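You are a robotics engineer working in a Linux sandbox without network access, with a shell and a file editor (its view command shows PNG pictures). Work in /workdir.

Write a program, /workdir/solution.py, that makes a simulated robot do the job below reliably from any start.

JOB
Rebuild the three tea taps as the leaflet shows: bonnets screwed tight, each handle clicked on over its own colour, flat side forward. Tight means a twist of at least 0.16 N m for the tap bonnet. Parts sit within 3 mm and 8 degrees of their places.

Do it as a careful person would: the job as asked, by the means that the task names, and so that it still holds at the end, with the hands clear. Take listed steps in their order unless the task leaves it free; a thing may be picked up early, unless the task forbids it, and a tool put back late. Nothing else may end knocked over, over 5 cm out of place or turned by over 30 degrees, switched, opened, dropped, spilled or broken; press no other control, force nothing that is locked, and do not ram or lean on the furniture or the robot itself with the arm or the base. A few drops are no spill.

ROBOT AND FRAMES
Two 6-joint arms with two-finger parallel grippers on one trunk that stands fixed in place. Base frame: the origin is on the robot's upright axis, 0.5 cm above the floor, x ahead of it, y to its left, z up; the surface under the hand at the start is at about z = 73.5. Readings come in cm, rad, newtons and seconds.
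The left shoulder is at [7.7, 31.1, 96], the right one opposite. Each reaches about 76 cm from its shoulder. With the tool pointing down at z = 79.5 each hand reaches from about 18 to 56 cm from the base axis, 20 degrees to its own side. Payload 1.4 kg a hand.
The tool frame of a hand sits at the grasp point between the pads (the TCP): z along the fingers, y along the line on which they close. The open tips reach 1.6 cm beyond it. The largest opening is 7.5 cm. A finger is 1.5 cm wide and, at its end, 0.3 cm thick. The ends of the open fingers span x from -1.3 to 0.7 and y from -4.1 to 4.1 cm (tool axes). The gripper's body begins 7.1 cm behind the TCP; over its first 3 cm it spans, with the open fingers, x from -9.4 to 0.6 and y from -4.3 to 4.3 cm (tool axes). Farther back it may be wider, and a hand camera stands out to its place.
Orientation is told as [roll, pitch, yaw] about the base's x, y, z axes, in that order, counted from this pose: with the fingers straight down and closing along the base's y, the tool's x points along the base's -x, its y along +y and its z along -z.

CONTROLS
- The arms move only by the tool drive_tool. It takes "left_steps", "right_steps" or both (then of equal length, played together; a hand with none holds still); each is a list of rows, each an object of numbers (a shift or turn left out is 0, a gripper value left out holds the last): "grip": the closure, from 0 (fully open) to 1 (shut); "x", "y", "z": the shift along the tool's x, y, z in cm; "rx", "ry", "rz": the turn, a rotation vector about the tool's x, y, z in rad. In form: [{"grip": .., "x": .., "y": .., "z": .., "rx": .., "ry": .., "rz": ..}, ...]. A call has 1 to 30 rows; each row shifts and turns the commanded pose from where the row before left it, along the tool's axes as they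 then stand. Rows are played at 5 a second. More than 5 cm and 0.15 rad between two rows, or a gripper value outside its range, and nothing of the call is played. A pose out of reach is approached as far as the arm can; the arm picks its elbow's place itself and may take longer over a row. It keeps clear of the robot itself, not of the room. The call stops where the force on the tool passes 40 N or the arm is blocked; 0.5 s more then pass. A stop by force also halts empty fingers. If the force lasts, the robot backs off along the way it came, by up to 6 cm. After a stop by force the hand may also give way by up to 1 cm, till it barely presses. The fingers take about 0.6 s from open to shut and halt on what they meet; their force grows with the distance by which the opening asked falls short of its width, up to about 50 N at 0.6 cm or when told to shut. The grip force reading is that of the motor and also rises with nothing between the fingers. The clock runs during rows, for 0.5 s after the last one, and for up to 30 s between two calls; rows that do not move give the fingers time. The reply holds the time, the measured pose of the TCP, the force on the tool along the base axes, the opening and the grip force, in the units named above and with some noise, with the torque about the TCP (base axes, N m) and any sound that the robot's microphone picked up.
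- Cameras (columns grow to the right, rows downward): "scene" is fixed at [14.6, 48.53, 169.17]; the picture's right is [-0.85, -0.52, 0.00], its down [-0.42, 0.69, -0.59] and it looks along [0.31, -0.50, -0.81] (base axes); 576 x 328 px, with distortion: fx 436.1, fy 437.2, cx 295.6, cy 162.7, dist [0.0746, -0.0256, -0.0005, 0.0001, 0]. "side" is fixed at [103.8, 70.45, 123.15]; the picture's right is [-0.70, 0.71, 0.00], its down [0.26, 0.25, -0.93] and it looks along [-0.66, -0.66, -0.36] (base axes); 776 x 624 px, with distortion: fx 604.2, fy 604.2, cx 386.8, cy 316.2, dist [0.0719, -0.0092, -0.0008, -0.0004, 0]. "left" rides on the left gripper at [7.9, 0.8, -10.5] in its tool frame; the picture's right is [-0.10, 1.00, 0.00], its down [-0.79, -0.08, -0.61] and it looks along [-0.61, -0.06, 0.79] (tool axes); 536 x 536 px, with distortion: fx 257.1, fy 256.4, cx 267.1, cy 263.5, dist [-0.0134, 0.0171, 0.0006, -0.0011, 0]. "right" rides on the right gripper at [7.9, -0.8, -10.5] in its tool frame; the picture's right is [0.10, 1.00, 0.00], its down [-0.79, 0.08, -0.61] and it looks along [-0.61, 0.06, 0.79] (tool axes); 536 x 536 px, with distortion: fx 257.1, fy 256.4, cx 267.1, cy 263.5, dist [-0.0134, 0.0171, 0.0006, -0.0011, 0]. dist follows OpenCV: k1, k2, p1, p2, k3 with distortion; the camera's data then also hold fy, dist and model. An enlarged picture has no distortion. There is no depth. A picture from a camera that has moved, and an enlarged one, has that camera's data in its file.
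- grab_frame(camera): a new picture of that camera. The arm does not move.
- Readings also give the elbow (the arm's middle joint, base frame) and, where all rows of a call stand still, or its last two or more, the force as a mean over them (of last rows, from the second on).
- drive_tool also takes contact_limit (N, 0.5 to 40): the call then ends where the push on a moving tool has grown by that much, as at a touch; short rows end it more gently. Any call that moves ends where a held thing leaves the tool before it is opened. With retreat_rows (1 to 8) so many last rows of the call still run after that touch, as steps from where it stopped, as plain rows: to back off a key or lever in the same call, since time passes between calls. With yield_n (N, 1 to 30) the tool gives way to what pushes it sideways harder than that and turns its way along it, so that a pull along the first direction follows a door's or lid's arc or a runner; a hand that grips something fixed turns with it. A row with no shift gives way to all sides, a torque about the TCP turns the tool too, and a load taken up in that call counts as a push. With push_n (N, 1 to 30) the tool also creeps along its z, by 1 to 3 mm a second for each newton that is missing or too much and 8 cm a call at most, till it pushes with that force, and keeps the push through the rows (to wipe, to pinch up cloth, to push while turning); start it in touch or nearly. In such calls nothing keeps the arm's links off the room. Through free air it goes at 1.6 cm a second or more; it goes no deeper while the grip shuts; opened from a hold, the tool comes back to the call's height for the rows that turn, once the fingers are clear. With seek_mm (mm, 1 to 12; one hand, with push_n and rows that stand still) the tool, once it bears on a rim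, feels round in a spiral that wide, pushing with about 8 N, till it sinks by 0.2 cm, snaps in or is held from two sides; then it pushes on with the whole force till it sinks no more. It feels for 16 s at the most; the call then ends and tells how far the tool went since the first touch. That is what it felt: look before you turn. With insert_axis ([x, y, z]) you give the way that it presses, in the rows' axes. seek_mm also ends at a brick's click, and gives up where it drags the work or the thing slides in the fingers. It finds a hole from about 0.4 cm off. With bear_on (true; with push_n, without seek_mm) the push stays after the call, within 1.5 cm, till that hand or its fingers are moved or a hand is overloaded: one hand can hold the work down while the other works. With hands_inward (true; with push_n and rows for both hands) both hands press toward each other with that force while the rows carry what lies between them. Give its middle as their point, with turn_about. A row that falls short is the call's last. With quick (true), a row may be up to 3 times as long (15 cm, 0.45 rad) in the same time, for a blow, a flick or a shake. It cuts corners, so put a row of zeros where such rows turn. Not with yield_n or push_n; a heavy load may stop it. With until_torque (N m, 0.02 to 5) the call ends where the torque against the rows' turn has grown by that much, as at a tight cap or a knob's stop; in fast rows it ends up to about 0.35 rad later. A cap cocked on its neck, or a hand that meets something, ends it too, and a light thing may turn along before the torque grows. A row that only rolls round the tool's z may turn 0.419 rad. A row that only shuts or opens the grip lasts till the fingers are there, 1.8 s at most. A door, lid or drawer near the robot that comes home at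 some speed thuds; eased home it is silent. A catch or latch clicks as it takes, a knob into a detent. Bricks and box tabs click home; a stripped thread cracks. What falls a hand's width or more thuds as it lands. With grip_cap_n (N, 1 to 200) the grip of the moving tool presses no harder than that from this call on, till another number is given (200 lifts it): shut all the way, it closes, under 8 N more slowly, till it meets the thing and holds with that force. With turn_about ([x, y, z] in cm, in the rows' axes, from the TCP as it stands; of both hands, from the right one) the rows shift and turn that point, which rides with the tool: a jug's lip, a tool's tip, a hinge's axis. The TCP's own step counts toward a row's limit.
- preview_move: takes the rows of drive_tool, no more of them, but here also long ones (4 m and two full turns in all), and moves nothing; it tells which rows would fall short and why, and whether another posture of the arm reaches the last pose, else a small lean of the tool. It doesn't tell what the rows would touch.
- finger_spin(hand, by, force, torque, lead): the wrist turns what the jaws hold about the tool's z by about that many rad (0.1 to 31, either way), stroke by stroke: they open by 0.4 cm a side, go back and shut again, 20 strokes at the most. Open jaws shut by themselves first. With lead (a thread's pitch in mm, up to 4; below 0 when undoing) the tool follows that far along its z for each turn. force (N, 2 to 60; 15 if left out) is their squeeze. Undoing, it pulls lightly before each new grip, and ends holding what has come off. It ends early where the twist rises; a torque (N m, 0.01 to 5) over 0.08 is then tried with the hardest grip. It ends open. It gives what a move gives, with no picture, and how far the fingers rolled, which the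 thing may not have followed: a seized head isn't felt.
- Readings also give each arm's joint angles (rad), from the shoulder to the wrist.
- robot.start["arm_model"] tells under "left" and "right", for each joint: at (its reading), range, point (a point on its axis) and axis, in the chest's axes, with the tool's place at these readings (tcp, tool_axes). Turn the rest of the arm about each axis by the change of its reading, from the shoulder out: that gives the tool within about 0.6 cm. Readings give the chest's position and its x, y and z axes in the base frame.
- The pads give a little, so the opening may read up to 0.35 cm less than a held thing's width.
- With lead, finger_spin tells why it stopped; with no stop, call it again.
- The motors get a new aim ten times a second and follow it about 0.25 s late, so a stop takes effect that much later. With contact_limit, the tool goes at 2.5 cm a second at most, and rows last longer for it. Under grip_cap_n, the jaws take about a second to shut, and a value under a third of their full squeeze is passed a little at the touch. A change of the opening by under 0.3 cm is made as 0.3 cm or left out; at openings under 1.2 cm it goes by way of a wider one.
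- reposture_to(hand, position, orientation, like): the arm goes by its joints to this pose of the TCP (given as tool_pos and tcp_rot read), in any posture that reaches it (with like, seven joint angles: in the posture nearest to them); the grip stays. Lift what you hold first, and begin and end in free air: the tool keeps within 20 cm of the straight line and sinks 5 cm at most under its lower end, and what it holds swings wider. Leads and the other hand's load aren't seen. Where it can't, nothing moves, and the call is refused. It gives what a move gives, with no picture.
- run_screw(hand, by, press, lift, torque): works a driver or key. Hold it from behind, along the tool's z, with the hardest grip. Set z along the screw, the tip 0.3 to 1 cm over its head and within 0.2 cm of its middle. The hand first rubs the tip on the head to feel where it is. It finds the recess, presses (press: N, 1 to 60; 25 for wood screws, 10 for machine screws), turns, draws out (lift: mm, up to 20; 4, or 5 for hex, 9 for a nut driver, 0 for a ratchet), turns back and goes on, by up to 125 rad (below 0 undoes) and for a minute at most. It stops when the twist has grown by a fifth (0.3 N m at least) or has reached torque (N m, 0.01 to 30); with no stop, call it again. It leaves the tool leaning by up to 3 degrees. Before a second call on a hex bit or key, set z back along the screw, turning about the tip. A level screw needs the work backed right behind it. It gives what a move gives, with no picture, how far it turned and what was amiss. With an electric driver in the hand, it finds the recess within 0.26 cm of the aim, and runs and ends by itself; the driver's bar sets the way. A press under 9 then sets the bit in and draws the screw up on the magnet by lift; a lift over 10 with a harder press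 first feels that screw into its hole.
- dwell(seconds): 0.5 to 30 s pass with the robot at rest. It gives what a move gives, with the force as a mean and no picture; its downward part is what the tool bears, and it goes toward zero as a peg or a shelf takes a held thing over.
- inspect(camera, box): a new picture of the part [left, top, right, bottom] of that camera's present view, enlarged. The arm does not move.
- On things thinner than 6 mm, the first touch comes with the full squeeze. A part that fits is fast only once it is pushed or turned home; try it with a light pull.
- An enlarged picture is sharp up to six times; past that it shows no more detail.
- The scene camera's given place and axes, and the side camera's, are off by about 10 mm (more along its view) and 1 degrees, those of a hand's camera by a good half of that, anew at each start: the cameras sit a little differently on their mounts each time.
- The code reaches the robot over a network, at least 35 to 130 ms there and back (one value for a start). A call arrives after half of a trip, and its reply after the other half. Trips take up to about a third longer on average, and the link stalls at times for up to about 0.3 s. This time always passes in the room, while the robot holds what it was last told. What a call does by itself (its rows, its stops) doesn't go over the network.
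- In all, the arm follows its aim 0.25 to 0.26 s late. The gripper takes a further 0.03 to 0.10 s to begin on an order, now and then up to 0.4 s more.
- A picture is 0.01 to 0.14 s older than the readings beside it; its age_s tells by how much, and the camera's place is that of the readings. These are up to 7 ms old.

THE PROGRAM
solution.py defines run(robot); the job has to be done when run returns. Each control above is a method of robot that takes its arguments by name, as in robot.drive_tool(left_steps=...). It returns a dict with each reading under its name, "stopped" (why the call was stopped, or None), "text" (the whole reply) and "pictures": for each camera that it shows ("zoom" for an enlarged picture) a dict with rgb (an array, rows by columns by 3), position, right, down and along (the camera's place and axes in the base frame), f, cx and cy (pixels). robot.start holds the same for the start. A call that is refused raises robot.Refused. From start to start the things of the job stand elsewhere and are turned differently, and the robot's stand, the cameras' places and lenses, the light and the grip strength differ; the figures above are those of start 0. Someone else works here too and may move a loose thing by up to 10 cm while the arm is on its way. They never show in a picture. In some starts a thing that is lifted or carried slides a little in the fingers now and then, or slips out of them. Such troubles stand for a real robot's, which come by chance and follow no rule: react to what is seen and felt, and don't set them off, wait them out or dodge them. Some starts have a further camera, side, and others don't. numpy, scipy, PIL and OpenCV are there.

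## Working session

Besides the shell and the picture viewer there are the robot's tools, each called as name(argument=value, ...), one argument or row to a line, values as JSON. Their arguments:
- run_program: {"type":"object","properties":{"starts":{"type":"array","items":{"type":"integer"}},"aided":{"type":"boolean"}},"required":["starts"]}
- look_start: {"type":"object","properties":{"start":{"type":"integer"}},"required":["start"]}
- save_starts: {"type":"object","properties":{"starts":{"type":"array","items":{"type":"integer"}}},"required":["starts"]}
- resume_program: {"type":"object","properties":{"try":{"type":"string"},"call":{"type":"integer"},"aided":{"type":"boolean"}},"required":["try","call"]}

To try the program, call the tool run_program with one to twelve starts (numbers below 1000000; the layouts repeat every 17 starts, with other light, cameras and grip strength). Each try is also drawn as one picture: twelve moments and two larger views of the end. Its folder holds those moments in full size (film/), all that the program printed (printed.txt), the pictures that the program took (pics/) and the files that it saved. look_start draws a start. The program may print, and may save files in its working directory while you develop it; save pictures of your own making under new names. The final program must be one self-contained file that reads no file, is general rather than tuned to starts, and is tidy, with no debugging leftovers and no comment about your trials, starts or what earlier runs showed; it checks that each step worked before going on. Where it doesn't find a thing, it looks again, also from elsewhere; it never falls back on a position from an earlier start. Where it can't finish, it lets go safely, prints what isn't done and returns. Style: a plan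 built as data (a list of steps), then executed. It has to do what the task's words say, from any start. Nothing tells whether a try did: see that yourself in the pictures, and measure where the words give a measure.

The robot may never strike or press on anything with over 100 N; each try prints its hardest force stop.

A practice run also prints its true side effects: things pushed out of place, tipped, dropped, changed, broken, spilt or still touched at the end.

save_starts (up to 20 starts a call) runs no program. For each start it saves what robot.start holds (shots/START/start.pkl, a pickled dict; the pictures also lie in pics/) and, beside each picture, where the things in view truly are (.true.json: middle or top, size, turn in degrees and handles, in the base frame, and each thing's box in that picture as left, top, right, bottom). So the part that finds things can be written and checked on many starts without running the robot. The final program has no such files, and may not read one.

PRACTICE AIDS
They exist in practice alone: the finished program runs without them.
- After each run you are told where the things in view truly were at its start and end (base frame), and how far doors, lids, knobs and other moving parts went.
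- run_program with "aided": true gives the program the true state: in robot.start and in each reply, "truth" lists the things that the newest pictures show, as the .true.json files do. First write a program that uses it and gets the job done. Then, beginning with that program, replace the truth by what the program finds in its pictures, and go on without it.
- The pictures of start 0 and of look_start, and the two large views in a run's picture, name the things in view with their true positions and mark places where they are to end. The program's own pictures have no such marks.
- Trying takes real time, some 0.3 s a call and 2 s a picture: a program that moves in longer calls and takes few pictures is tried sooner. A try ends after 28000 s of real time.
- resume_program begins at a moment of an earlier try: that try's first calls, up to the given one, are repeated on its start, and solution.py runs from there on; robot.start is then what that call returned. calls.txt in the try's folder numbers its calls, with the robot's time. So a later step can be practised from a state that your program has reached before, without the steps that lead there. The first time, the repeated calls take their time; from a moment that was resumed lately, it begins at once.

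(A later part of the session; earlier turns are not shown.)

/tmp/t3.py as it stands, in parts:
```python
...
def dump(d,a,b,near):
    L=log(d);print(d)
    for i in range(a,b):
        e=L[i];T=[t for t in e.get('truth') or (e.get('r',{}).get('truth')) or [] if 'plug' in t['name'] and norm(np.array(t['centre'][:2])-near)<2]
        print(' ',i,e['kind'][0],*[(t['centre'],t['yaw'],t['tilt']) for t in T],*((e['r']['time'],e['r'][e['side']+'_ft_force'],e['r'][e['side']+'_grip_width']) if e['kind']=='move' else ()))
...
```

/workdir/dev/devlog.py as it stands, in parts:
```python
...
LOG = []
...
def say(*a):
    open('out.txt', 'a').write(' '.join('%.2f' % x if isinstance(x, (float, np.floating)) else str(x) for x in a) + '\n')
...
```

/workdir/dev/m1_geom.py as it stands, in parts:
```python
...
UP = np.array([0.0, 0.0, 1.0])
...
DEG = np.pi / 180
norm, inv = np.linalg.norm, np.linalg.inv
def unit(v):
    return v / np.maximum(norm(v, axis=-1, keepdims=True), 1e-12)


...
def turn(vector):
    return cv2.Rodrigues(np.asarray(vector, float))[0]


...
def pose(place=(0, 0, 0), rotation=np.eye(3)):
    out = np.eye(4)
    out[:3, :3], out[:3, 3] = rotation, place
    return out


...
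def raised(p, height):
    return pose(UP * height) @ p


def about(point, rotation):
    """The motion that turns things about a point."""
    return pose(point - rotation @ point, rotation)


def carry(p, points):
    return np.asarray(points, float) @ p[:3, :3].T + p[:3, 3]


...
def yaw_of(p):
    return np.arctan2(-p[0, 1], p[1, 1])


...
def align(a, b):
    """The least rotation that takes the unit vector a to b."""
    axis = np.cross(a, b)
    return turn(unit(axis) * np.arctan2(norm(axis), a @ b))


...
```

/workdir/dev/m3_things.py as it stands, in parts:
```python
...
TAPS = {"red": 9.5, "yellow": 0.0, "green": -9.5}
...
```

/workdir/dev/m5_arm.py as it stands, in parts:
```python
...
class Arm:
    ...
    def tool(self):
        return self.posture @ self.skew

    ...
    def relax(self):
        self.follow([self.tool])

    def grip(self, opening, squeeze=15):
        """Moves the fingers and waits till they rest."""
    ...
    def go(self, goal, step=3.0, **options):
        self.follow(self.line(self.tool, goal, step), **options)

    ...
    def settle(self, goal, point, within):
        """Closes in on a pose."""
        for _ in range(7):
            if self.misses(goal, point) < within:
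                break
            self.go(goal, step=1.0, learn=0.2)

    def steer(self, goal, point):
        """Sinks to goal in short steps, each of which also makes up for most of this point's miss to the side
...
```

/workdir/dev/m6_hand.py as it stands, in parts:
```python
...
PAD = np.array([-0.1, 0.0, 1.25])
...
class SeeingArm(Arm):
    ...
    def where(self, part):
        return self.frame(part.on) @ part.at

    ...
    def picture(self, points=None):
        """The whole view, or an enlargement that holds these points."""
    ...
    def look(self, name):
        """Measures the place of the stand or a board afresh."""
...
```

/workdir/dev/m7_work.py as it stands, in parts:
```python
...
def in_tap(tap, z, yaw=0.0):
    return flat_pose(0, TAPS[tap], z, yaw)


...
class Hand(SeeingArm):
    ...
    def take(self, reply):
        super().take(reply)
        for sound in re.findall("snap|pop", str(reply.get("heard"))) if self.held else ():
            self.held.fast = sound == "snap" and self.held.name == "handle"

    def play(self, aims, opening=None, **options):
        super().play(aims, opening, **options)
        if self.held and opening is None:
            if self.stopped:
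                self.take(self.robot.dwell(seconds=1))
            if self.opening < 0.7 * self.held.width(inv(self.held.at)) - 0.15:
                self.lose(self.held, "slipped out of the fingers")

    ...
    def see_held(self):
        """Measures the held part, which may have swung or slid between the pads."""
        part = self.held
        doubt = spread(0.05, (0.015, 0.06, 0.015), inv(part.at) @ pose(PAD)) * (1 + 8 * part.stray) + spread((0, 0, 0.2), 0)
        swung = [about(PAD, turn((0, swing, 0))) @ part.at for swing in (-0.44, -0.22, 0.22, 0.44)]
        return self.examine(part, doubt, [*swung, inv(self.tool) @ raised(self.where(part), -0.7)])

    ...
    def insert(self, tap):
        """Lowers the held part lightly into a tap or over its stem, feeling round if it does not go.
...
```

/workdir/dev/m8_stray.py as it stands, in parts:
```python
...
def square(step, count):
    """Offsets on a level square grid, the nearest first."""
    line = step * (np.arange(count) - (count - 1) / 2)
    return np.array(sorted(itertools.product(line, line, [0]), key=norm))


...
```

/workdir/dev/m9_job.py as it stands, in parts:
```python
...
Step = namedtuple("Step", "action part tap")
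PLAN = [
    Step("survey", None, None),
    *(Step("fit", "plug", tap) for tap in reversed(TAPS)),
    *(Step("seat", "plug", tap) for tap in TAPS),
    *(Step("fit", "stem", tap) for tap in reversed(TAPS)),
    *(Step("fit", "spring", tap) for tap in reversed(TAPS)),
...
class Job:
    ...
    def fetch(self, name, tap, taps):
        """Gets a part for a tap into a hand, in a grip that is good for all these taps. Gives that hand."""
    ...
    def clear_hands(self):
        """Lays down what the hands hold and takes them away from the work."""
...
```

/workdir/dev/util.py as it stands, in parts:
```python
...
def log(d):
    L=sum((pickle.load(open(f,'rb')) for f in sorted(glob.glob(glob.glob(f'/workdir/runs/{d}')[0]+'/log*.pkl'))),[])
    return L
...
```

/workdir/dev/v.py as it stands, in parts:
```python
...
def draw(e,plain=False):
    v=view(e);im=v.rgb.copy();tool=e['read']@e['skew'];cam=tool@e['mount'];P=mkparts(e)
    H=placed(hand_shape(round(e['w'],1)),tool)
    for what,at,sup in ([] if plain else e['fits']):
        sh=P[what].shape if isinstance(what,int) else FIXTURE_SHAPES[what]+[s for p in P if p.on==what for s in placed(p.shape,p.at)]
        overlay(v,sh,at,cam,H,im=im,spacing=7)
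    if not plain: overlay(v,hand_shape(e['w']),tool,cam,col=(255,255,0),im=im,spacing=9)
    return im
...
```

```bash
cd /workdir; cat > dev/x11.py <<'EOF'
# experiment: bad releases of the spring, inside barely opened fingers
BUDGET = 1500
PLAN[:] = [s for s in PLAN if s.part in (None, 'plug', 'stem')] + [Step('cycle', 'spring', None)]
_rng = np.random.default_rng()
def tr(name, spot):
    e = LOG[-1]
    T = [t for t in e.get('truth') or e.get('r', {}).get('truth') or [] if name in t['name'] and norm(spot - t['centre']) < 4]
    return T[0] if T else None
def show(spot):
    return ' | '.join('%s t%d y%d' % ((t['centre'] - spot).round(1), t['tilt'], t['yaw']) if t else '-' for t in (tr('stem', spot), tr('spring', spot)))
def cycle(self, *_):
    for tap in reversed(TAPS):
      try:
        hand = self.fetch('spring', tap, [tap]); part = hand.held
        seat = hand.insert(tap)
        hold = _rng.choice([1.5, 1.1]); gap = _rng.choice([1.62, 1.78])
        for n in range(14):
            hand.look('stand'); hand.see_held()
            spot = carry(hand.places['stand'], (0, TAPS[tap], 10.5))
            off = turn(UP * _rng.uniform(0, 6.28))[0] * 0.3 + UP * _rng.uniform(0.1, 0.35)
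            hand.steer(pose(off) @ hand.places['stand'] @ seat @ inv(part.at), carry(part.at, part.middle))
            hand.picture(spot + square(4, 2))
            say('CYC', tap, n, 'hold', (carry(hand.tool, PAD) - spot)[2] + 1.2, 'gap', gap, 'call', len(LOG)); say('CYC   a', show(spot))
            hand.play([hand.aim], gap, grip_cap_n=15); say('CYC   b', show(spot), hand.opening)
            at = inv(hand.places['stand']) @ hand.where(part)
            part.on, part.at, part.tap = 'stand', at, tap
            hand.take(self.robot.dwell(seconds=1)); say('CYC   c', show(spot), hand.opening)
            hand.grip(2.9); say('CYC   d', show(spot))
            a, b = tr('stem', spot), tr('spring', spot)
            ok = a and b and a['tilt'] < 12 and b['centre'][2] < a['centre'][2] + .3
            say('CYC   ok', bool(ok))
            if not ok or n == 13: break
            part.at = in_tap(tap, 9.33, yaw_of(at))
            g = inv(hand.where(part)) @ hand.tool
            hand.settle(pose(carry(hand.where(part), UP * hold) - carry(hand.tool, PAD)) @ hand.tool, PAD, 0.1)
            hand.relax()
            hand.grip(0, 18)
            part.on, part.at, part.tap = hand.side, inv(hand.tool) @ hand.where(part), None
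            part.at[1, 3] -= carry(part.at, UP * hold)[1]
            part.at = about(PAD, align(part.at[:3, 2], unit(part.at[:3, 2] * (1, 0, 1)))) @ part.at
            hand.go(raised(hand.tool, 1.0), step=0.3)
        hand.go(raised(hand.tool, 5), step=0.5)
      except Trouble as t:
        say('TROUBLE', len(LOG) - 1, t); self.clear_hands()
Job.cycle = cycle
Job.survey = functools.cache(Job.survey)
EOF
python3 dev/build.py x11.py
```

```text
(no output)
```

run_program(
  starts=[363,369,370,360],
  aided=true,
)

```text
start 363: the program ran to its end; ended at 1017 s after 1000 calls; force stops 1, the hardest at 85 N; side effects: none; picture: runs/043_start363/film.png
truly, at the start (base frame, cm): rubber seat plug middle [38.6, 32.7, 75.2], turned -70.0 degrees; white stem middle [44.3, 34.7, 75.9], turned -70.0 degrees; steel spring middle [49.9, 36.7, 75.2], turned -70.0 degrees; rubber seat plug middle [40.4, 27.5, 75.2], turned -70.0 degrees; white stem middle [46.1, 29.5, 75.9], turned -70.0 degrees; steel spring middle [51.7, 31.5, 75.2], turned -70.0 degrees; rubber seat plug middle [42.3, 22.3, 75.2], turned -70.0 degrees; white stem middle [47.9, 24.3, 75.9], turned -70.0 degrees; steel spring middle [53.6, 26.3, 75.2], turned -70.0 degrees; tap bonnet middle [44.8, -21.1, 75.3], turned -93.0 degrees; red tap handle middle [54.0, -27.0, 77.0], turned -93.0 degrees; tap bonnet middle [44.5, -26.6, 75.3], turned -93.0 degrees; yellow tap handle middle [53.8, -32.5, 77.0], turned -93.0 degrees; tap bonnet middle [44.3, -32.1, 75.3], turned -93.0 degrees; green tap handle middle [54.3, -21.5, 77.0], turned -93.0 degrees; blue drain board middle [46.1, 29.5, 73.6], turned -70.0 degrees
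truly, at the end (base frame, cm): rubber seat plug middle [48.1, 9.4, 81.0], turned -103.0 degrees; white stem middle [40.9, 11.0, 73.8], turned -158.0 degrees; steel spring middle [32.0, 9.2, 73.8], turned -174.0 degrees; rubber seat plug middle [48.6, -0.1, 81.0], turned -114.0 degrees; white stem middle [51.0, -5.4, 74.3], turned -96.0 degrees; steel spring middle [45.4, -4.0, 74.3], turned -144.0 degrees; rubber seat plug middle [49.1, -9.6, 81.1], turned -97.0 degrees; white stem middle [45.6, -4.2, 74.3], turned -149.0 degrees; steel spring middle [51.0, -5.4, 74.3], turned -96.0 degrees; tap bonnet middle [44.8, -21.1, 75.3], turned -93.0 degrees; red tap handle middle [54.0, -27.0, 77.0], turned -93.0 degrees; tap bonnet middle [44.5, -26.6, 75.3], turned -93.0 degrees; yellow tap handle middle [53.8, -32.5, 77.0], turned -93.0 degrees; tap bonnet middle [44.3, -32.1, 75.3], turned -93.0 degrees; green tap handle middle [54.3, -21.5, 77.0], turned -93.0 degrees; blue drain board middle [46.1, 29.5, 73.6], turned -70.0 degrees

start 369: the program ran to its end; ended at 651 s after 658 calls; force stops 0; side effects: none; picture: runs/043_start369/film.png
truly, at the start (base frame, cm): rubber seat plug middle [53.2, 30.0, 76.0], turned -73.0 degrees; white stem middle [58.9, 31.8, 76.7], turned -73.0 degrees; steel spring middle [64.7, 33.6, 76.0], turned -73.0 degrees; rubber seat plug middle [54.9, 24.8, 76.0], turned -73.0 degrees; white stem middle [60.6, 26.6, 76.7], turned -73.0 degrees; steel spring middle [66.3, 28.4, 76.0], turned -73.0 degrees; rubber seat plug middle [56.5, 19.5, 76.0], turned -73.0 degrees; white stem middle [62.2, 21.3, 76.7], turned -73.0 degrees; steel spring middle [68.0, 23.1, 76.0], turned -73.0 degrees; tap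 bonnet middle [37.6, -25.7, 76.1], turned -89.0 degrees; red tap handle middle [47.2, -31.1, 77.8], turned -89.0 degrees; tap bonnet middle [37.7, -31.2, 76.1], turned -89.0 degrees; yellow tap handle middle [47.2, -36.6, 77.8], turned -89.0 degrees; tap bonnet middle [37.7, -36.7, 76.1], turned -89.0 degrees; green tap handle middle [47.1, -25.6, 77.8], turned -89.0 degrees; blue peg board middle [42.7, -31.1, 74.7], turned -89.0 degrees
truly, at the end (base frame, cm): rubber seat plug middle [50.5, -2.7, 81.8], turned -120.0 degrees; white stem middle [53.1, -7.6, 75.1], turned 78.0 degrees; steel spring middle [53.0, -7.6, 75.1], turned 41.0 degrees; rubber seat plug middle [50.6, -12.2, 81.8], turned -121.0 degrees; white stem middle [56.4, -13.2, 75.1], turned 172.0 degrees; steel spring middle [50.3, -1.7, 75.1], turned -164.0 degrees; rubber seat plug middle [50.2, 6.7, 81.8], turned -116.0 degrees; white stem middle [50.3, 6.7, 84.5], turned -75.0 degrees; steel spring middle [66.5, -3.8, 74.6], turned -134.0 degrees; tap bonnet middle [37.6, -25.7, 76.1], turned -89.0 degrees; red tap handle middle [47.2, -31.1, 77.8], turned -89.0 degrees; tap bonnet middle [37.7, -31.2, 76.1], turned -89.0 degrees; yellow tap handle middle [47.2, -36.6, 77.8], turned -89.0 degrees; tap bonnet middle [37.7, -36.7, 76.1], turned -89.0 degrees; green tap handle middle [47.1, -25.6, 77.8], turned -89.0 degrees; blue peg board middle [42.7, -31.1, 74.7], turned -89.0 degrees

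start 370: the program ran to its end; ended at 932 s after 942 calls; force stops 0; side effects: none; picture: runs/043_start370/film.png
truly, at the start (base frame, cm): rubber seat plug middle [47.9, 24.7, 75.8], turned -61.0 degrees; white stem middle [53.2, 27.6, 76.4], turned -61.0 degrees; steel spring middle [58.4, 30.5, 75.8], turned -61.0 degrees; rubber seat plug middle [50.6, 19.9, 75.8], turned -61.0 degrees; white stem middle [55.9, 22.8, 76.4], turned -61.0 degrees; steel spring middle [61.1, 25.7, 75.8], turned -61.0 degrees; rubber seat plug middle [53.3, 15.1, 75.8], turned -61.0 degrees; white stem middle [58.5, 18.0, 76.4], turned -61.0 degrees; steel spring middle [63.8, 20.9, 75.8], turned -61.0 degrees; tap bonnet middle [52.0, -22.4, 75.9], turned -89.0 degrees; red tap handle middle [61.7, -27.7, 77.6], turned -89.0 degrees; tap bonnet middle [52.2, -27.9, 75.9], turned -89.0 degrees; yellow tap handle middle [61.8, -33.2, 77.6], turned -89.0 degrees; tap bonnet middle [52.3, -33.4, 75.9], turned -89.0 degrees; green tap handle middle [61.5, -22.2, 77.6], turned -89.0 degrees; kitchen roll middle [62.4, 45.3, 85.1], turned -91.0 degrees
truly, at the end (base frame, cm): rubber seat plug middle [52.1, 5.0, 81.6], turned -78.0 degrees; white stem middle [48.0, 10.5, 74.3], turned 91.0 degrees; steel spring middle [51.5, -6.9, 74.8], turned -137.0 degrees; rubber seat plug middle [51.9, -4.5, 81.6], turned -81.0 degrees; white stem middle [54.4, -2.2, 74.8], turned 143.0 degrees; steel spring middle [39.2, -0.2, 74.3], turned 69.0 degrees; rubber seat plug middle [51.8, -14.0, 81.6], turned -91.0 degrees; white stem middle [48.1, -14.6, 74.5], turned -67.0 degrees; steel spring middle [55.0, 8.5, 74.8], turned -66.0 degrees; tap bonnet middle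 [52.0, -22.4, 75.9], turned -89.0 degrees; red tap handle middle [61.7, -27.7, 77.6], turned -89.0 degrees; tap bonnet middle [52.2, -27.9, 75.9], turned -89.0 degrees; yellow tap handle middle [61.8, -33.2, 77.6], turned -89.0 degrees; tap bonnet middle [52.3, -33.4, 75.9], turned -89.0 degrees; green tap handle middle [61.5, -22.2, 77.6], turned -89.0 degrees; kitchen roll middle [62.4, 45.3, 85.1], turned -91.0 degrees

start 360: the program ran to its end; ended at 755 s after 638 calls; force stops 0; side effects: none; picture: runs/043_start360/film.png
truly, at the start (base frame, cm): rubber seat plug middle [42.5, 34.6, 75.8], turned -90.0 degrees; white stem middle [48.5, 34.7, 76.4], turned -90.0 degrees; steel spring middle [54.5, 34.7, 75.8], turned -90.0 degrees; rubber seat plug middle [42.5, 29.1, 75.8], turned -90.0 degrees; white stem middle [48.5, 29.2, 76.4], turned -90.0 degrees; steel spring middle [54.5, 29.2, 75.8], turned -90.0 degrees; rubber seat plug middle [42.5, 23.6, 75.8], turned -90.0 degrees; white stem middle [48.5, 23.7, 76.4], turned -90.0 degrees; steel spring middle [54.5, 23.7, 75.8], turned -90.0 degrees; tap bonnet middle [55.1, -22.3, 75.9], turned -52.0 degrees; red tap handle middle [66.0, -20.8, 77.6], turned -52.0 degrees; tap bonnet middle [58.5, -26.7, 75.9], turned -52.0 degrees; yellow tap handle middle [69.3, -25.1, 77.6], turned -52.0 degrees; tap bonnet middle [61.8, -31.0, 75.9], turned -52.0 degrees; green tap handle middle [62.6, -16.5, 77.6], turned -52.0 degrees; blue drain board middle [48.5, 29.2, 74.2], turned -90.0 degrees
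truly, at the end (base frame, cm): rubber seat plug middle [51.2, -5.7, 81.6], turned -131.0 degrees; white stem middle [51.2, -5.8, 84.2], turned -150.0 degrees; steel spring middle [39.2, 16.6, 74.4], turned -147.0 degrees; rubber seat plug middle [49.0, 13.1, 81.6], turned -80.0 degrees; white stem middle [54.2, -1.4, 74.9], turned -18.0 degrees; steel spring middle [33.7, -16.4, 74.4], turned -8.0 degrees; rubber seat plug middle [50.1, 3.7, 81.7], turned -113.0 degrees; white stem middle [36.1, 4.8, 74.4], turned 30.0 degrees; steel spring middle [54.2, -1.6, 74.9], turned -179.0 degrees; tap bonnet middle [55.1, -22.3, 75.9], turned -52.0 degrees; red tap handle middle [66.0, -20.8, 77.6], turned -52.0 degrees; tap bonnet middle [58.5, -26.7, 75.9], turned -52.0 degrees; yellow tap handle middle [69.3, -25.1, 77.6], turned -52.0 degrees; tap bonnet middle [61.8, -31.0, 75.9], turned -52.0 degrees; green tap handle middle [62.6, -16.5, 77.6], turned -52.0 degrees; blue drain board middle [48.5, 29.2, 74.2], turned -90.0 degrees
```

```bash
cd /workdir; cat > dev/cage.py <<'EOF'
import sys,glob,re
for d in sorted(glob.glob('/workdir/runs/'+sys.argv[1])):
    print('==',d[-12:]);cur=[];s=''
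    for l in open(d+'/out.txt'):
        if not l.startswith('CYC'): continue
        l=re.sub(r'\s+',' ',l[4:]).replace('[ ','[').replace(' ]',']').strip();cur.append(l)
        if l.startswith('ok'):
            ys=[[int(x) for x in re.findall(r'y(-?\d+)',c)] for c in cur[1:-1]]
            w=lambda x:abs((x+180)%360-180)
            rat=[max(w(a-b) for a,b in zip(p,q)) if len(p)==len(q)==2 else 99 for p,q in zip(ys,ys[1:])]
            if l!='ok True': print(s);s='';print('\n   '.join(cur[:-1]))
            else: s+=' '+'/'.join(map(str,rat))
            cur=[]
    print(s)
EOF
python3 dev/cage.py '043*'
```

```text
== 043_start360

green 0 hold 1.61 gap 1.78 call 474
   a [-0.6 0.1 0.5] t4 y-144 | [-0.6 0.1 0.2] t1 y-133
   b [-0.5 -0.1 0.4] t0 y-150 | - 1.78
   c [-0.5 -0.1 0.4] t0 y-150 | - 1.78
   d [-0.5 -0.1 0.4] t0 y-150 | -

yellow 0 hold 2.40 gap 1.62 call 523
   a [-0.4 -0. 0.5] t4 y-123 | [-0.5 0.1 1.1] t0 y-113
   b [-0.4 -0. 0.5] t4 y-123 | [-0.5 0.1 1.1] t0 y-113 1.45
   c [-0.4 -0. 0.5] t4 y-123 | [-0.5 0.1 1.1] t0 y-113 1.45
   d - | -
 0/0/0 0/0/11
red 2 hold 1.50 gap 1.62 call 620
   a [-0.1 -0.2 0.6] t2 y-95 | [-0. -0.2 0.2] t2 y-91
   b [-0.1 -0.2 0.6] t2 y-95 | [-0. -0.2 0.2] t2 y-91 1.49
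   c [-0.1 -0.2 0.6] t2 y-96 | [-0. -0.2 0.2] t2 y-91 1.49
   d - | -

== 043_start363
 0/0/0 3/0/0 0/0/0 62/0/0 1/0/0
green 5 hold 2.13 gap 1.78 call 590
   a [0.5 0.9 -0.6] t7 y-96 | [0.5 0.8 -0.2] t1 y157
   b - | - 1.77
   c - | - 1.77
   d - | -
 0/0/0 0/0/0 1/0/0 4/0/0 0/0/0
yellow 5 hold 1.54 gap 1.78 call 748
   a [0.2 1.1 -0.4] t0 y-123 | [0.1 1.1 -0.8] t0 y-128
   b - | - 1.73
   c - | - 1.73
   d - | -
 2/0/0 0/0/0 0/0/0 0/0/0 0/0/0 0/0/0 0/0/0 0/0/0 0/0/0 31/0/0 1/0/0
red 11 hold 2.03 gap 1.78 call 982
   a [0.3 0.6 -0.4] t6 y-92 | [0.3 0.6 0.1] t1 y-112
   b - | - 1.75
   c - | - 1.75
   d - | -

== 043_start369
 19/0/0 2/0/0
green 2 hold 3.78 gap 1.78 call 480
   a [-0.9 -0.5 0.8] t5 y-106 | [-0.8 -0.6 3.3] t15 y-96
   b [-0.8 -0.4 0.8] t10 y-105 | [-0.7 -0.4 0.5] t10 y-86 1.76
   c [-0.8 -0.4 0.8] t10 y-105 | [-0.7 -0.4 0.5] t10 y-86 1.76
   d [-0.5 -0.3 0.7] t17 y-104 | [-0.4 -0.2 0.4] t17 y-85
 2/0/0 1/0/0
yellow 2 hold 2.76 gap 1.78 call 582
   a [0. -0.1 0.3] t6 y-131 | [0.1 -0.1 1.] t1 y-124
   b - | - 1.73
   c - | - 1.73
   d - | -

red 0 hold 1.79 gap 1.78 call 640
   a [-0.2 0.2 0.4] t5 y-104 | [-0.2 0.2 0.1] t1 y-110
   b [-0.3 -0.1 0.4] t0 y-75 | - 1.73
   c [-0.3 -0.1 0.4] t0 y-75 | - 1.73
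   d [-0.3 -0.1 0.4] t0 y-75 | -

== 043_start370
 0/0/0 0/0/1 0/0/0
green 3 hold 1.60 gap 1.62 call 574
   a [-0. 0.2 -0.2] t2 y-103 | [-0.1 0.2 -0.4] t2 y-114
   b [-0. 0.2 -0.2] t2 y-103 | [-0.1 0.2 -0.4] t2 y-114 1.50
   c [-0. 0.2 -0.2] t2 y-103 | [-0.1 0.2 -0.4] t2 y-114 1.50
   d - | -
 1/0/0 0/0/2 1/0/0 1/0/0 0/0/0 11/0/0 0/0/0 1/0/0 0/0/0 0/0/2 7/0/0 0/0/0
yellow 12 hold 2.35 gap 1.62 call 878
   a [0.1 -0.1 -0.] t6 y-116 | [0.1 -0.2 0.5] t0 y-123
   b [0.1 -0.1 -0.] t6 y-116 | [0.1 -0.2 0.5] t0 y-123 1.46
   c [0.1 -0.1 -0.] t6 y-116 | [0.1 -0.2 0.5] t0 y-123 1.46
   d - | -

red 0 hold 1.46 gap 1.62 call 924
   a [-0. 0.2 0.2] t2 y-89 | [-0. 0.3 -0.] t1 y-112
   b [-0. 0.2 0.2] t2 y-88 | [-0. 0.3 -0.] t1 y-112 1.46
   c [-0. 0.2 0.2] t2 y-88 | [-0. 0.3 -0.] t1 y-112 1.46
   d - | -
```

```bash
cd /workdir; export OMP_NUM_THREADS=1; cat dev/m6_hand.py; ls runs/0[23]*/log*.pkl 2>/dev/null | cut -d/ -f2 | cut -c1-3 | uniq -c | tr '\n' ' '; cat dev/v.py | head -30
```

```text
from m5_arm import *  #dev

# ---------------------------------------------------------------- an arm with its camera

PAD = np.array([-0.1, 0.0, 1.25])
ALONG_FINGERS = np.array([np.sin(23 * DEG), 0, np.cos(23 * DEG)])
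TABLE_HEIGHT = 73.5
HOME_AREA = list(itertools.product((22, 27), (-53, 53)))


class SeeingArm(Arm):
    """Readings are off by more than the parts allow, so each arm keeps the places of the stand and the
    boards as its own camera last showed them, and looks again after every longer move."""

    def __init__(self, robot, side, parts):
        self.parts, self.places, self.seen_from = parts, {}, {}
        super().__init__(robot, side)
        self.outward = 1 if side == "left" else -1
        self.wide = View(robot.start["pictures"][side])
        self.mount = inv(self.read) @ self.wide.stated

    @property
    def camera(self):
        return self.tool @ self.mount

    @property
    def held(self):
        return next((part for part in self.parts if part.on == self.side), None)

    def frame(self, name):
        return self.tool if name == self.side else self.places[name]

    def where(self, part):
        return self.frame(part.on) @ part.at

    def nearest(self, point):
        """The stand or board that is nearest to a point."""
        return min(self.places, key=lambda name: distance_to(placed(FIXTURE_SHAPES[name], self.places[name]), point[None], 99.0))

    def landmark(self, name):
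        """The stand or a board with the parts that are steady on it."""
        return FIXTURE_SHAPES[name] + [solid for part in self.parts if part.on == name and part.steady
                                       for solid in placed(part.shape, part.at)]

    def things(self, but=None):
        """All on the table but a part or a landmark."""
        shapes = [placed(FIXTURE_SHAPES[name], at) for name, at in self.places.items() if name != but]
        shapes += [placed(part.shape, self.where(part)) for part in self.parts
                   if part.on in self.places and part is not but and not (part.on == but and part.steady)]
        return sum(shapes, [])

    def sight(self, view, but=None):
        load = placed(self.held.shape, self.held.at) if self.held not in (None, but) else []
        return Sight(view, self.camera, self.things(but) + placed(hand_shape(round(self.opening, 1)) + load, self.tool))

    def picture(self, points=None):
        """The whole view, or an enlargement that holds these points."""
        low, high = np.zeros(2), self.wide.size
        if points is not None:
            pixels = self.wide.project(carry(inv(self.camera), points))
            half = np.clip(np.ptp(pixels, axis=0).max() / 2 + 22, 60, high.min() / 2)
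            middle = np.clip((pixels.min(0) + pixels.max(0)) / 2, half, high - half)
            low, high = middle - half, middle + half
        reply = self.robot.inspect(camera=self.side, box=[int(edge) for edge in (*low, *high)])
        note_pic(self, reply, mount=self.mount, places=dict(self.places), zoom=points is not None, parts=[(p.name, p.on, p.at, p.colour) for p in self.parts], fits=[])  #dev
        return View(reply["pictures"]["zoom"])

    def calibrate(self):
        """Finds how the camera sits on the hand from where it shows the fingers."""
        doubt = spread((0.35, 0.35, 0.7), 0.4 * DEG, self.mount)
        fit = locate(hand_shape(self.opening), np.eye(4), doubt, Sight(self.picture(), self.mount, ()), 36)
        say('mount', self.side, to_twist(fit.pose) * [1, 1, 1, 57, 57, 57], fit.support)  #dev
        if fit.support > 0.55:
            self.mount = inv(fit.pose) @ self.mount
        return fit.support > 0.55

    def anchor(self, name, at):
        """What stands on the table is level: any lean that it seems to have is the hand's."""
        level = about(self.tool[:3, 3], align(at[:3, 2], UP))
        self.skew = inv(self.posture) @ level @ self.tool
        self.places[name], self.seen_from[name] = level @ at, self.tool

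    def find(self, name, view):
        """Searches a picture for the stand or a board."""
        sight = self.sight(view, name)
        if name == "stand":
            guesses = match_pattern(sight, stand_pattern(), TABLE_HEIGHT + 1, np.arange(-60, 61, 5) * DEG)
        else:
            spots = match_pattern(sight, board_pattern(), TABLE_HEIGHT + 1, np.arange(-45, 45, 5) * DEG)
            guesses = [spot @ flat_pose(0, 0, 0, k * np.pi / 2) for spot in spots for k in range(4)]
        fits = []
        for guess in (raised(guess, -1) for guess in guesses):
            doubt = spread(1.0, (0, 0, 0.1)) + spread(0.5, 3 * DEG, inv(guess) @ self.tool)
            fits.append(locate(self.landmark(name), guess, doubt, sight, 10))
        fit = max(fits, key=lambda fit: fit.support * min(fit.count, 150))
        note_fit(name, fit)  #dev
        say('find', len(LOG) - 1, self.side, name, np.array([f.support for f in fits]), fit.count)  #dev
        found = fit.support > 0.5 and fit.count > 100
        if found:
            self.anchor(name, fit.pose)
        return found

    def look(self, name):
        """Measures the place of the stand or a board afresh."""
        guess, gone = self.places[name], to_twist(inv(self.seen_from.get(name, np.eye(4))) @ self.tool)
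        far = min(norm(gone[:3]) + 15 * norm(gone[3:]), 25)
        doubt = spread(0.15 + 0.04 * far, (0.3 + 0.07 * far) * DEG, inv(guess) @ self.tool)
        fit = locate(self.landmark(name), guess, doubt, self.sight(self.picture(), name), 8 + far)
        note_fit(name, fit)  #dev
        say('   look', len(LOG) - 1, name, fit.support, fit.count, 'shift', carry(fit.pose @ inv(guess), self.tool[:3, 3]) - self.tool[:3, 3], to_twist(inv(guess) @ fit.pose)[3:] / DEG)  #dev
        seen = fit.support > 0.4 and fit.count > 60
        if seen:
            self.anchor(name, fit.pose)
        return seen

    def examine(self, part, doubt, others=()):
        """Fits a part to an enlarged picture; doubt is a covariance in the part's frame. Unless the fit is
        a good one, the other poses are tried as well; the more they are tipped, the better they have to fit.
        A stray plug is also tried the other way up. Gives by how much the fit is better than it has to be, or 0."""
        def fitted(at, doubt, handicap):
            squash = PLUG_SQUASH if (part.name, part.on) == ("plug", self.side) else 1
            fit = locate(placed(part.shape, inv(at) @ np.diag([1, squash, 1, 1]) @ at), frame @ at, doubt, sight, reach)
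            swing = wrap(lean_of(inv(frame if part.tap else self.where(part)) @ fit.pose), np.pi)
            return fit._replace(support=fit.support - handicap - 0.17 * abs(swing))

        frame, least, fits = self.frame(part.on), part.kind.support, []
        sight = self.sight(self.picture(corners_of(placed(part.shape, self.where(part)))), part)
        reach = 0.65 * sight.view.f / norm((self.where(part) - self.camera)[:3, 3])
        for at in (part.at, *others):
            tipped = lean_of(at) if part.tap else 0
            fits.append(fitted(at, doubt + spread(0.5 * tipped, 0.3 * tipped), 0.03 * bool(fits)))
            if fits[0].merit > least + 0.15:
                break
        fit = max(fits, key=lambda fit: (fit.support - 0.8 * least) * np.sqrt(fit.count))
        if part.name == "plug" and part.stray:
            flipped = fitted(inv(frame) @ fit.pose @ about(part.middle, TOOL_DOWN), spread(0.3, 0.1, pose(part.middle)), 0.03)
            fit = max(fit, flipped, key=lambda fit: (fit.support - least) * fit.count)
            if fit is flipped: fits.append(fit); say('   FLIPPED')  #dev
        note_fit(self.parts.index(part), fit); guess = self.where(part)  #dev
        say('   examine', len(LOG) - 1, part.name, part.on, fit.support, fit.count, 'moved', carry(fit.pose, part.middle) - carry(guess, part.middle), turn_vector((fit.pose @ inv(guess))[:3, :3]) / DEG, 'alt', [f is fit for f in fits].index(True), true_near(part, fit.pose))  #dev
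        if fit.merit > least:
            part.at = inv(frame) @ fit.pose
        return max(fit.merit - least, 0)

    def colours(self, points):
        """The colours that the camera shows at these points; zero where it does not show them."""
        view = self.picture(points)
        pixels = view.project(carry(inv(self.camera), points))[None].astype(np.float32)
        shown = view.shows(pixels[0]) & ~hidden(placed(hand_shape(self.opening), self.tool), points, self.camera[:3, 3], 0.2)
        return chroma(cv2.remap(cv2.medianBlur(view.smooth, 5), pixels, None, cv2.INTER_LINEAR))[0] * shown[:, None]

    def outline(self, opening):
        """Points all over the fingers, the gripper's body and the camera."""
        points = [carry(self.mount, list(itertools.product((-2, 0, 2), (-2, 0, 2), (-3, 0.5))))]
        for solid, _ in hand_shape(round(opening, 1)):
            for corners in (block.points for block in getattr(solid, "solids", [solid])):
                points += [(a + b) / 2 for a, b in itertools.combinations_with_replacement(corners, 2)]
        return np.unique(np.vstack(points).round(1), axis=0)

    def clearance(self, poses, points, but=None):
        """For each pose of the tool, how far these points of it surely stay from the table and the things."""
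        places = np.vstack([carry(p, points) for p in poses])
        table = self.places[self.nearest(poses[0][:3, 3])][2, 3]
        gaps = np.minimum(distance_to(self.things(but), places), places[:, 2] - table)
        return (gaps.reshape(len(poses), -1) - 0.05 * norm((points - PAD) * (1, 0, 1), axis=1)).min(1)

    def overhang(self, poses):
        """For each pose of the tool, how far the hand stands out from the area between the robot and the things
        of the job. Anything may stand beyond that area."""
        sides = ConvexHull(np.vstack([corners_of(self.things())[:, :2], HOME_AREA])).equations
        bulk = np.vstack([corners_of(hand_shape(0)[:2]), self.mount[:3, 3] * 1.2, PAD])
        places = poses[:, :2, :3] @ bulk.T + poses[:, :2, 3:]
        return (sides[:, :2] @ places + sides[:, 2:]).max((1, 2)).clip(0)

    def costs(self, part, ats, grips, least_gap=0.1, straight=2.5):
        """How awkward it is to come down to a part at these poses in these grips (stacks that broadcast), the last
        centimetres straight; inf where it can't be done."""
        poses = ats @ grips
        flat, gapes = poses.reshape(-1, 4, 4), np.broadcast_to(part.gape(grips), poses.shape[:-2]).ravel()
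        costs = 0.5 * (1 + flat[:, 2, :3] @ ALONG_FINGERS) + 3 * flat[:, 2, 1] ** 2 + (self.overhang(flat) / 3.3) ** 4
        costs[(flat[:, 2, 2] > -0.25) | (abs(flat[:, 2, 1]) > 0.5) | (costs > 4)] = np.inf
        for height, weight, slack in ((0, 1.0, 0.05), (straight, 0.2, 0.05), (5.5, 0.2, 1.2)):
            if (live := np.isfinite(costs)).any():
                costs[live] += weight * self.chain.strain(raised(flat[live], height) @ inv(self.skew), slack)
            for gape in np.unique(gapes[np.isfinite(costs)]):
                live = np.isfinite(costs) & (gapes == gape)
                gap = self.clearance(raised(flat[live], height + 0.3), self.outline(gape), part)
                costs[live] += weight * np.where(gap > least_gap, (0.8 - gap).clip(0) ** 2 + 30 * (0.1 - gap).clip(0), np.inf)
        return costs.reshape(poses.shape[:-2])

    def travel(self, goal, opening=None):
        """Up, across and down, as high as it takes to stay clear of things."""
        self.regain_aim()
        load = corners_of(placed(self.held.shape, self.held.at) if self.held else [])[::3]
        points, ends = np.vstack([self.outline(max(self.opening, opening or 0)), load]), (self.tool, goal)
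        for height in min(end[2, 3] for end in ends) + np.arange(0, 24, 1.5):
            tops = [raised(end, max(height - end[2, 3], 0)) for end in ends]
            across = self.arc(*tops)
            if not self.places or self.clearance([tops[0], *across], points).min() > 1.6:
                break
        self.follow(self.line(self.tool, tops[0], 2) + across + self.line(tops[1], goal, 2), learn=0.3, opening=opening)
        if self.stopped:
            raise Trouble("the arm was stopped on its way")

    def stand_at(self, x, y, z, yaw, tilt, opening=None):
        """Goes to a pose given for the left arm, or to its mirror image."""
        self.travel(pose((x, y * self.outward, z), tool_rotation(yaw * self.outward * DEG, tilt * DEG)), opening)
      3 020       6 021       4 022      10 023       1 025      10 026       6 027       2 028       2 029       9 030       6 031      10 032       1 035       1 036       4 037       3 038 """v.py run idx... [-h H] [-c cols] [-n]: pictures of a log with their fits"""
import sys;sys.path.insert(0,'/workdir/dev')
from util import *
from m4_vision import *
def mkparts(e):
    P=[]
    for n,on,at,c in e['parts']:
        p=Part(n,on,at);p.colour=c;P.append(p)
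    return P
def draw(e,plain=False):
    v=view(e);im=v.rgb.copy();tool=e['read']@e['skew'];cam=tool@e['mount'];P=mkparts(e)
    H=placed(hand_shape(round(e['w'],1)),tool)
    for what,at,sup in ([] if plain else e['fits']):
        sh=P[what].shape if isinstance(what,int) else FIXTURE_SHAPES[what]+[s for p in P if p.on==what for s in placed(p.shape,p.at)]
        overlay(v,sh,at,cam,H,im=im,spacing=7)
    if not plain: overlay(v,hand_shape(e['w']),tool,cam,col=(255,255,0),im=im,spacing=9)
    return im
if __name__=='__main__':
    a=sys.argv[1:];o={}
    for k in('-h','-c'):
        if k in a: i=a.index(k);o[k]=int(a[i+1]);del a[i:i+2]
    plain='-n' in a;a=[x for x in a if x!='-n']
    ims=[];lab=[]
    for x in a:
        if '_' in x: L=log(x);continue
        i=int(x)
        while L[i]['kind']!='pic': i+=1
        ims.append(draw(L[i],plain));lab.append(i)
    show(ims,cols=o.get('-c',4),labels=lab,h=o.get('-h',360))
```

```bash
cd /workdir; export OMP_NUM_THREADS=1; cat dev/util.py | head -40; cat > dev/rel4.py <<'EOF'
"""rel4.py OUT GLOB..: collects spring releases with their last pictures"""
import sys;sys.path.insert(0,'/workdir/dev')
from v import *
import pickle
R=[]
for d in sorted(sum([glob.glob('/workdir/runs/'+g) for g in sys.argv[2:]],[])):
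    try: L=log(d.split('/')[-1])
    except Exception as x: continue
    TR=lambda k:(L[k].get('truth') or L[k].get('r',{}).get('truth') or [])
    seen=set()
    for i in range(10,len(L)-6):
        e,p=L[i],L[i-1]
        if e['kind']=='move' and p['kind']=='pic' and 1.3<p['w']<1.6 and any(m['kind']=='move' and m['r'][e['side']+'_grip_width']>1.68 for m in L[i:i+(3 if '043' in d else 1)]) and any(n=='spring' and on==e['side'] for n,on,*_ in p['parts']):
            pad=carry(p['read']@p['skew'],(-.1,0,1.25))
            def tr(k,n):
                X=[t for t in TR(k) if n in t['name'] and norm((pad-t['centre'])*(1,1,.5))<2.5];return X[0] if X else None
            a,b,c,f=tr(i-1,'spring'),tr(i-1,'stem'),tr(i+2,'spring'),tr(i+2,'stem')
            if not(a and b): continue
            tap=round(carry(inv(p['places']['stand']),pad)[1]/9.5)
            R.append(dict(run=d[-12:],i=i,first=tap not in seen,tap=tap,fling=not(c and f) or f['tilt']>10,a=a,b=b,c=c,f=f,plug=tr(i-1,'plug'),L=[{k:v for k,v in m.items()} for m in L[i-5:i+1]]));seen.add(tap)
pickle.dump(R,open('/workdir/tmp/'+sys.argv[1],'wb'))
print(len(R),sum(r['fling'] for r in R))
EOF
(python3 dev/rel4.py relA.pkl '039*' '04[012]*' &  python3 dev/rel4.py relB.pkl '02[79]*' '03[012]*' '043*'; wait); ls -la tmp/rel?.pkl
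```

```text
import pickle,numpy as np,cv2,glob,sys,os
sys.path.insert(0,'/workdir')
from PIL import Image
np.set_printoptions(precision=3,suppress=True,linewidth=200)
def pics(d): return [e for e in pickle.load(open(f'/workdir/runs/{d}/log.pkl','rb')) if e['kind']=='pic']
def show(ims,out='a',cols=3,labels=None,flip=True,h=None):
    L=[]
    for k,i in enumerate(ims):
        i=np.ascontiguousarray(i[::-1,::-1] if flip else i).copy()
        if h: i=cv2.resize(i,(int(i.shape[1]*h/i.shape[0]),h),interpolation=cv2.INTER_AREA if h<i.shape[0] else cv2.INTER_CUBIC)
        if labels is not None:
            cv2.putText(i,str(labels[k]),(4,16),0,.5,(0,0,0),3);cv2.putText(i,str(labels[k]),(4,16),0,.5,(255,255,0),1)
        L.append(i)
    W=max(i.shape[1] for i in L);H=max(i.shape[0] for i in L);cols=min(cols,len(L));M=np.zeros((H*((len(L)+cols-1)//cols),W*cols,3),np.uint8)
    for k,i in enumerate(L): M[k//cols*H:k//cols*H+i.shape[0],k%cols*W:k%cols*W+i.shape[1]]=i
    Image.fromarray(M).save(f'/workdir/tmp/{out}.png')
def overlay(view,shape,at,cam,others=(),col=(0,255,0),k=1,im=None,spacing=4):
    from m4_vision import Trace,Sight
    if im is None: im=cv2.resize(view.rgb,None,fx=k,fy=k,interpolation=cv2.INTER_CUBIC)
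    t=Trace(shape,at,Sight(view,cam,others),spacing)
    for p in t.pixels: cv2.circle(im,tuple((((p+.5)*k-.5)*16).astype(int).tolist()),10,col,-1,cv2.LINE_AA,4)
    return im
def undist(p):
    K=np.array([[p['f'],0,p['cx']-.3],[0,p.get('fy',p['f']),p['cy']-.3],[0,0,1]]);K2=K.copy();K2[1,1]=p['f']
    return {**p,'rgb':cv2.undistort(p['rgb'],K,np.array(p['dist'],float),None,K2)}
def plot(series,out='a',W=1400,H=170):
    ims=[]
    for S in series:
        im=np.full((H,W,3),255,np.uint8);lo=min(np.min(s) for s in S);hi=max(np.max(s) for s in S)+1e-9
        Y=lambda s:H-8-(np.array(s)-lo)/(hi-lo)*(H-16)
        cv2.line(im,(0,int(Y(0))),(W,int(Y(0))),(200,200,200));cv2.line(im,(0,H-1),(W,H-1),(0,0,0))
        for s,c in zip(S,[(0,0,255),(255,0,0),(0,160,0),(0,0,0)]):
            p=np.c_[np.linspace(50,W-5,len(s)),Y(s)].astype(np.int32);cv2.polylines(im,[p],False,c,1,cv2.LINE_AA)
            for q in p: cv2.circle(im,tuple(q.tolist()),2,c,-1)
        cv2.putText(im,'%.3g'%hi,(0,14),0,.4,(0,0,0));cv2.putText(im,'%.3g'%lo,(0,H-6),0,.4,(0,0,0));ims.append(im)
    Image.fromarray(np.vstack(ims)).save(f'/workdir/tmp/{out}.png')
def log(d):
    L=sum((pickle.load(open(f,'rb')) for f in sorted(glob.glob(glob.glob(f'/workdir/runs/{d}')[0]+'/log*.pkl'))),[])
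    return L
def rgb(e):
148 14
108 3
-rw-r--r-- 1 agent agent    13168 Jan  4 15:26 tmp/rel2.pkl
-rw-r--r-- 1 agent agent     5684 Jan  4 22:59 tmp/rel3.pkl
-rw-r--r-- 1 agent agent 37478868 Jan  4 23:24 tmp/relA.pkl
-rw-r--r-- 1 agent agent 41522987 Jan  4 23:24 tmp/relB.pkl
```

```bash
cd /workdir; export OMP_NUM_THREADS=1; cat > dev/rel5.py <<'EOF'
import sys;sys.path.insert(0,'/workdir/dev')
from v import *
import pickle
R=sum((pickle.load(open('/workdir/tmp/'+f,'rb')) for f in sys.argv[1:]),[])
rows=[]
for r in R:
    p=r['L'][-2];tool=p['read']@p['skew'];W=turn(UP*yaw_of(tool));cam=tool@p['mount']
    at=[a_ for n,on,a_,_ in p['parts'] if on==p['side']][0];bel=tool@at
    st=p['places']['stand'];miss=(carry(bel,(0,0,1))-carry(st,(0,9.5*r['tap'],10.36)))@W
    d=np.subtract(r['a']['centre'],r['b']['centre'])@W
    ray=unit(carry(bel,(0,0,1))-cam[:3,3])
    w=lambda x:(x+180)%360-180
    r.update(d=d,miss=miss,el=-np.arcsin(ray[2])/DEG,ry=w(r['a']['yaw']-r['b']['yaw']),ty=w(r['a']['yaw']+90-yaw_of(tool)/DEG),w=p['w'],side=p['side'])
    r['d2']=np.subtract(r['c']['centre'],r['f']['centre'])@W if not r['fling'] else np.full(3,np.nan)
for name,G in (('nat',[r for r in R if r['run'][:3] in('040','041','042')]),('oldnat',[r for r in R if r['run'][:3] in('030','031','032')]),('x8',[r for r in R if r['run'][:3] in('027','029')])):
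    if not G: continue
    D=np.array([r['d'] for r in G]);M=np.array([r['miss'] for r in G]);D2=np.array([r['d2'] for r in G])
    print(name,len(G),sum(r['fling'] for r in G),'d',D.mean(0),D.std(0),'miss',M.mean(0),M.std(0),'d-miss sd',(D-M).std(0),'after',np.nanmean(D2,0),np.nanstd(D2,0))
    print('  el',np.percentile([r['el'] for r in G],[0,10,25,50,75,100]),'ecc',np.unique(norm(D[:,:2],axis=1).round(2),return_counts=True))
for r in R:
    if r['fling']: print(r['run'],r['first'],r['tap'],'d',r['d'].round(2),'miss',r['miss'].round(2),'el %d ry %d ty %d w %.2f'%(r['el'],r['ry'],r['ty'],r['w']),'tilts',r['a']['tilt'],r['b']['tilt'])
EOF
python3 dev/rel5.py relA.pkl relB.pkl; python3 -c "
import pickle;R=pickle.load(open('/workdir/tmp/relA.pkl','rb'));print(R[0]['a']);print(R[0]['b'])"
```

```text
nat 108 3 d [-0.009 -0.008 -0.21 ] [0.078 0.057 0.101] miss [-0.02  -0.001  0.037] [0.053 0.031 0.085] d-miss sd [0.09  0.058 0.093] after [-0.006 -0.008 -0.329] [0.081 0.063 0.045]
  el [ 4.743 13.671 18.913 23.528 26.386 40.137] ecc (array([0.  , 0.1 , 0.14, 0.2 ]), array([36, 43, 28,  1]))
oldnat 74 1 d [ 0.04   0.007 -0.258] [0.076 0.063 0.079] miss [-0.007  0.004  0.013] [0.056 0.053 0.089] d-miss sd [0.071 0.066 0.076] after [ 0.035  0.006 -0.327] [0.071 0.062 0.045]
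  el [ 6.235 13.455 17.468 24.215 27.608 35.757] ecc (array([0.  , 0.1 , 0.14, 0.2 ]), array([16, 37, 18,  3]))
x8 20 1 d [-0.121  0.014 -0.24 ] [0.428 0.078 0.156] miss [ 0.034  0.011 -0.01 ] [0.059 0.069 0.137] d-miss sd [0.447 0.062 0.14 ] after [-0.098  0.02  -0.295] [0.356 0.089 0.176]
  el [ 0.684 19.414 25.122 30.392 41.631 42.194] ecc (array([0.  , 0.1 , 0.14, 1.2 , 1.56]), array([ 1, 15,  2,  1,  1]))
042_start363 True 0 d [ 0.14  0.01 -0.2 ] miss [-0.07 -0.04  0.16] el 24 ry -6 ty 11 w 1.45 tilts 1 1
042_start369 True -1 d [ 0.01 -0.14 -0.3 ] miss [ 0.02  0.   -0.02] el 13 ry 2 ty 18 w 1.46 tilts 1 0
042_start370 True 1 d [-0.08 -0.06 -0.2 ] miss [-0.03  0.01  0.18] el 23 ry -21 ty 17 w 1.43 tilts 1 0
029_start208 False 1 d [-0.09 -0.04 -0.1 ] miss [0.03 0.   0.09] el 41 ry -10 ty -20 w 1.46 tilts 1 2
030_start304 True -1 d [ 0.07  0.07 -0.3 ] miss [-0.04  0.03 -0.02] el 21 ry 10 ty -18 w 1.45 tilts 1 0
043_start360 True -1 d [ 0.   0.  -0.3] miss [-0.41 -0.04  0.08] el 20 ry 11 ty 1 w 1.49 tilts 1 4
043_start360 True 0 d [-0.14  0.03  0.6 ] miss [-0.25  0.06  0.93] el 34 ry 10 ty 10 w 1.45 tilts 0 4
043_start360 False 1 d [ 0.09  0.04 -0.4 ] miss [ 0.17  0.07 -0.04] el 30 ry 4 ty 23 w 1.49 tilts 2 2
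043_start363 False -1 d [ 0.07 -0.07  0.4 ] miss [ 0.25 -0.15  0.71] el 24 ry -107 ty -66 w 1.46 tilts 1 7
043_start363 False 0 d [-0.07 -0.07 -0.4 ] miss [ 0.04  0.01 -0.2 ] el 24 ry -5 ty 9 w 1.45 tilts 0 0
043_start363 False 1 d [0.  0.  0.5] miss [0.48 0.03 0.61] el 23 ry -20 ty 15 w 1.45 tilts 1 6
043_start369 False -1 d [0.14 0.01 2.5 ] miss [-0.01 -0.52  2.67] el 11 ry 10 ty 42 w 1.46 tilts 15 5
043_start369 False 0 d [0.07 0.08 0.7 ] miss [0.3  0.23 1.01] el 21 ry 7 ty 15 w 1.43 tilts 1 6
043_start369 True 1 d [ 0.   0.  -0.3] miss [-0.01  0.25  0.11] el 14 ry -6 ty 18 w 1.43 tilts 1 5
043_start370 False -1 d [-0.07 -0.07 -0.2 ] miss [-0.09  0.01  0.11] el 9 ry -11 ty 24 w 1.50 tilts 2 2
043_start370 False 0 d [ 0.06 -0.08  0.5 ] miss [ 0.31 -0.12  0.76] el 22 ry -7 ty 6 w 1.46 tilts 0 6
043_start370 True 1 d [-0.06  0.08 -0.2 ] miss [-0.19  0.14  0.14] el 20 ry -23 ty 16 w 1.46 tilts 1 2
{'name': 'steel spring', 'centre': [51.6, -13.9, 83.7], 'size': [1.5, 1.5, 2.0], 'yaw': -111.0, 'tilt': 2, 'foot_top_z': [82.7, 84.8]}
{'name': 'white stem', 'centre': [51.6, -14.0, 84.0], 'size': [1.9, 1.9, 4.8], 'yaw': -88.0, 'tilt': 2, 'foot_top_z': [81.6, 86.4]}
```

```bash
cd /workdir; export OMP_NUM_THREADS=1; cat > tmp/t1.py <<'EOF'
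import sys;sys.path.insert(0,'/workdir/dev')
from v import *
import pickle
R=pickle.load(open('/workdir/tmp/relA.pkl','rb'))
G=[r for r in R if r['fling']]+R[5:8]
show([draw(r['L'][-3],True) for r in G],cols=3,h=500,labels=[r['run'] for r in G])
EOF
python3 tmp/t1.py
```

```text
(no output)
```

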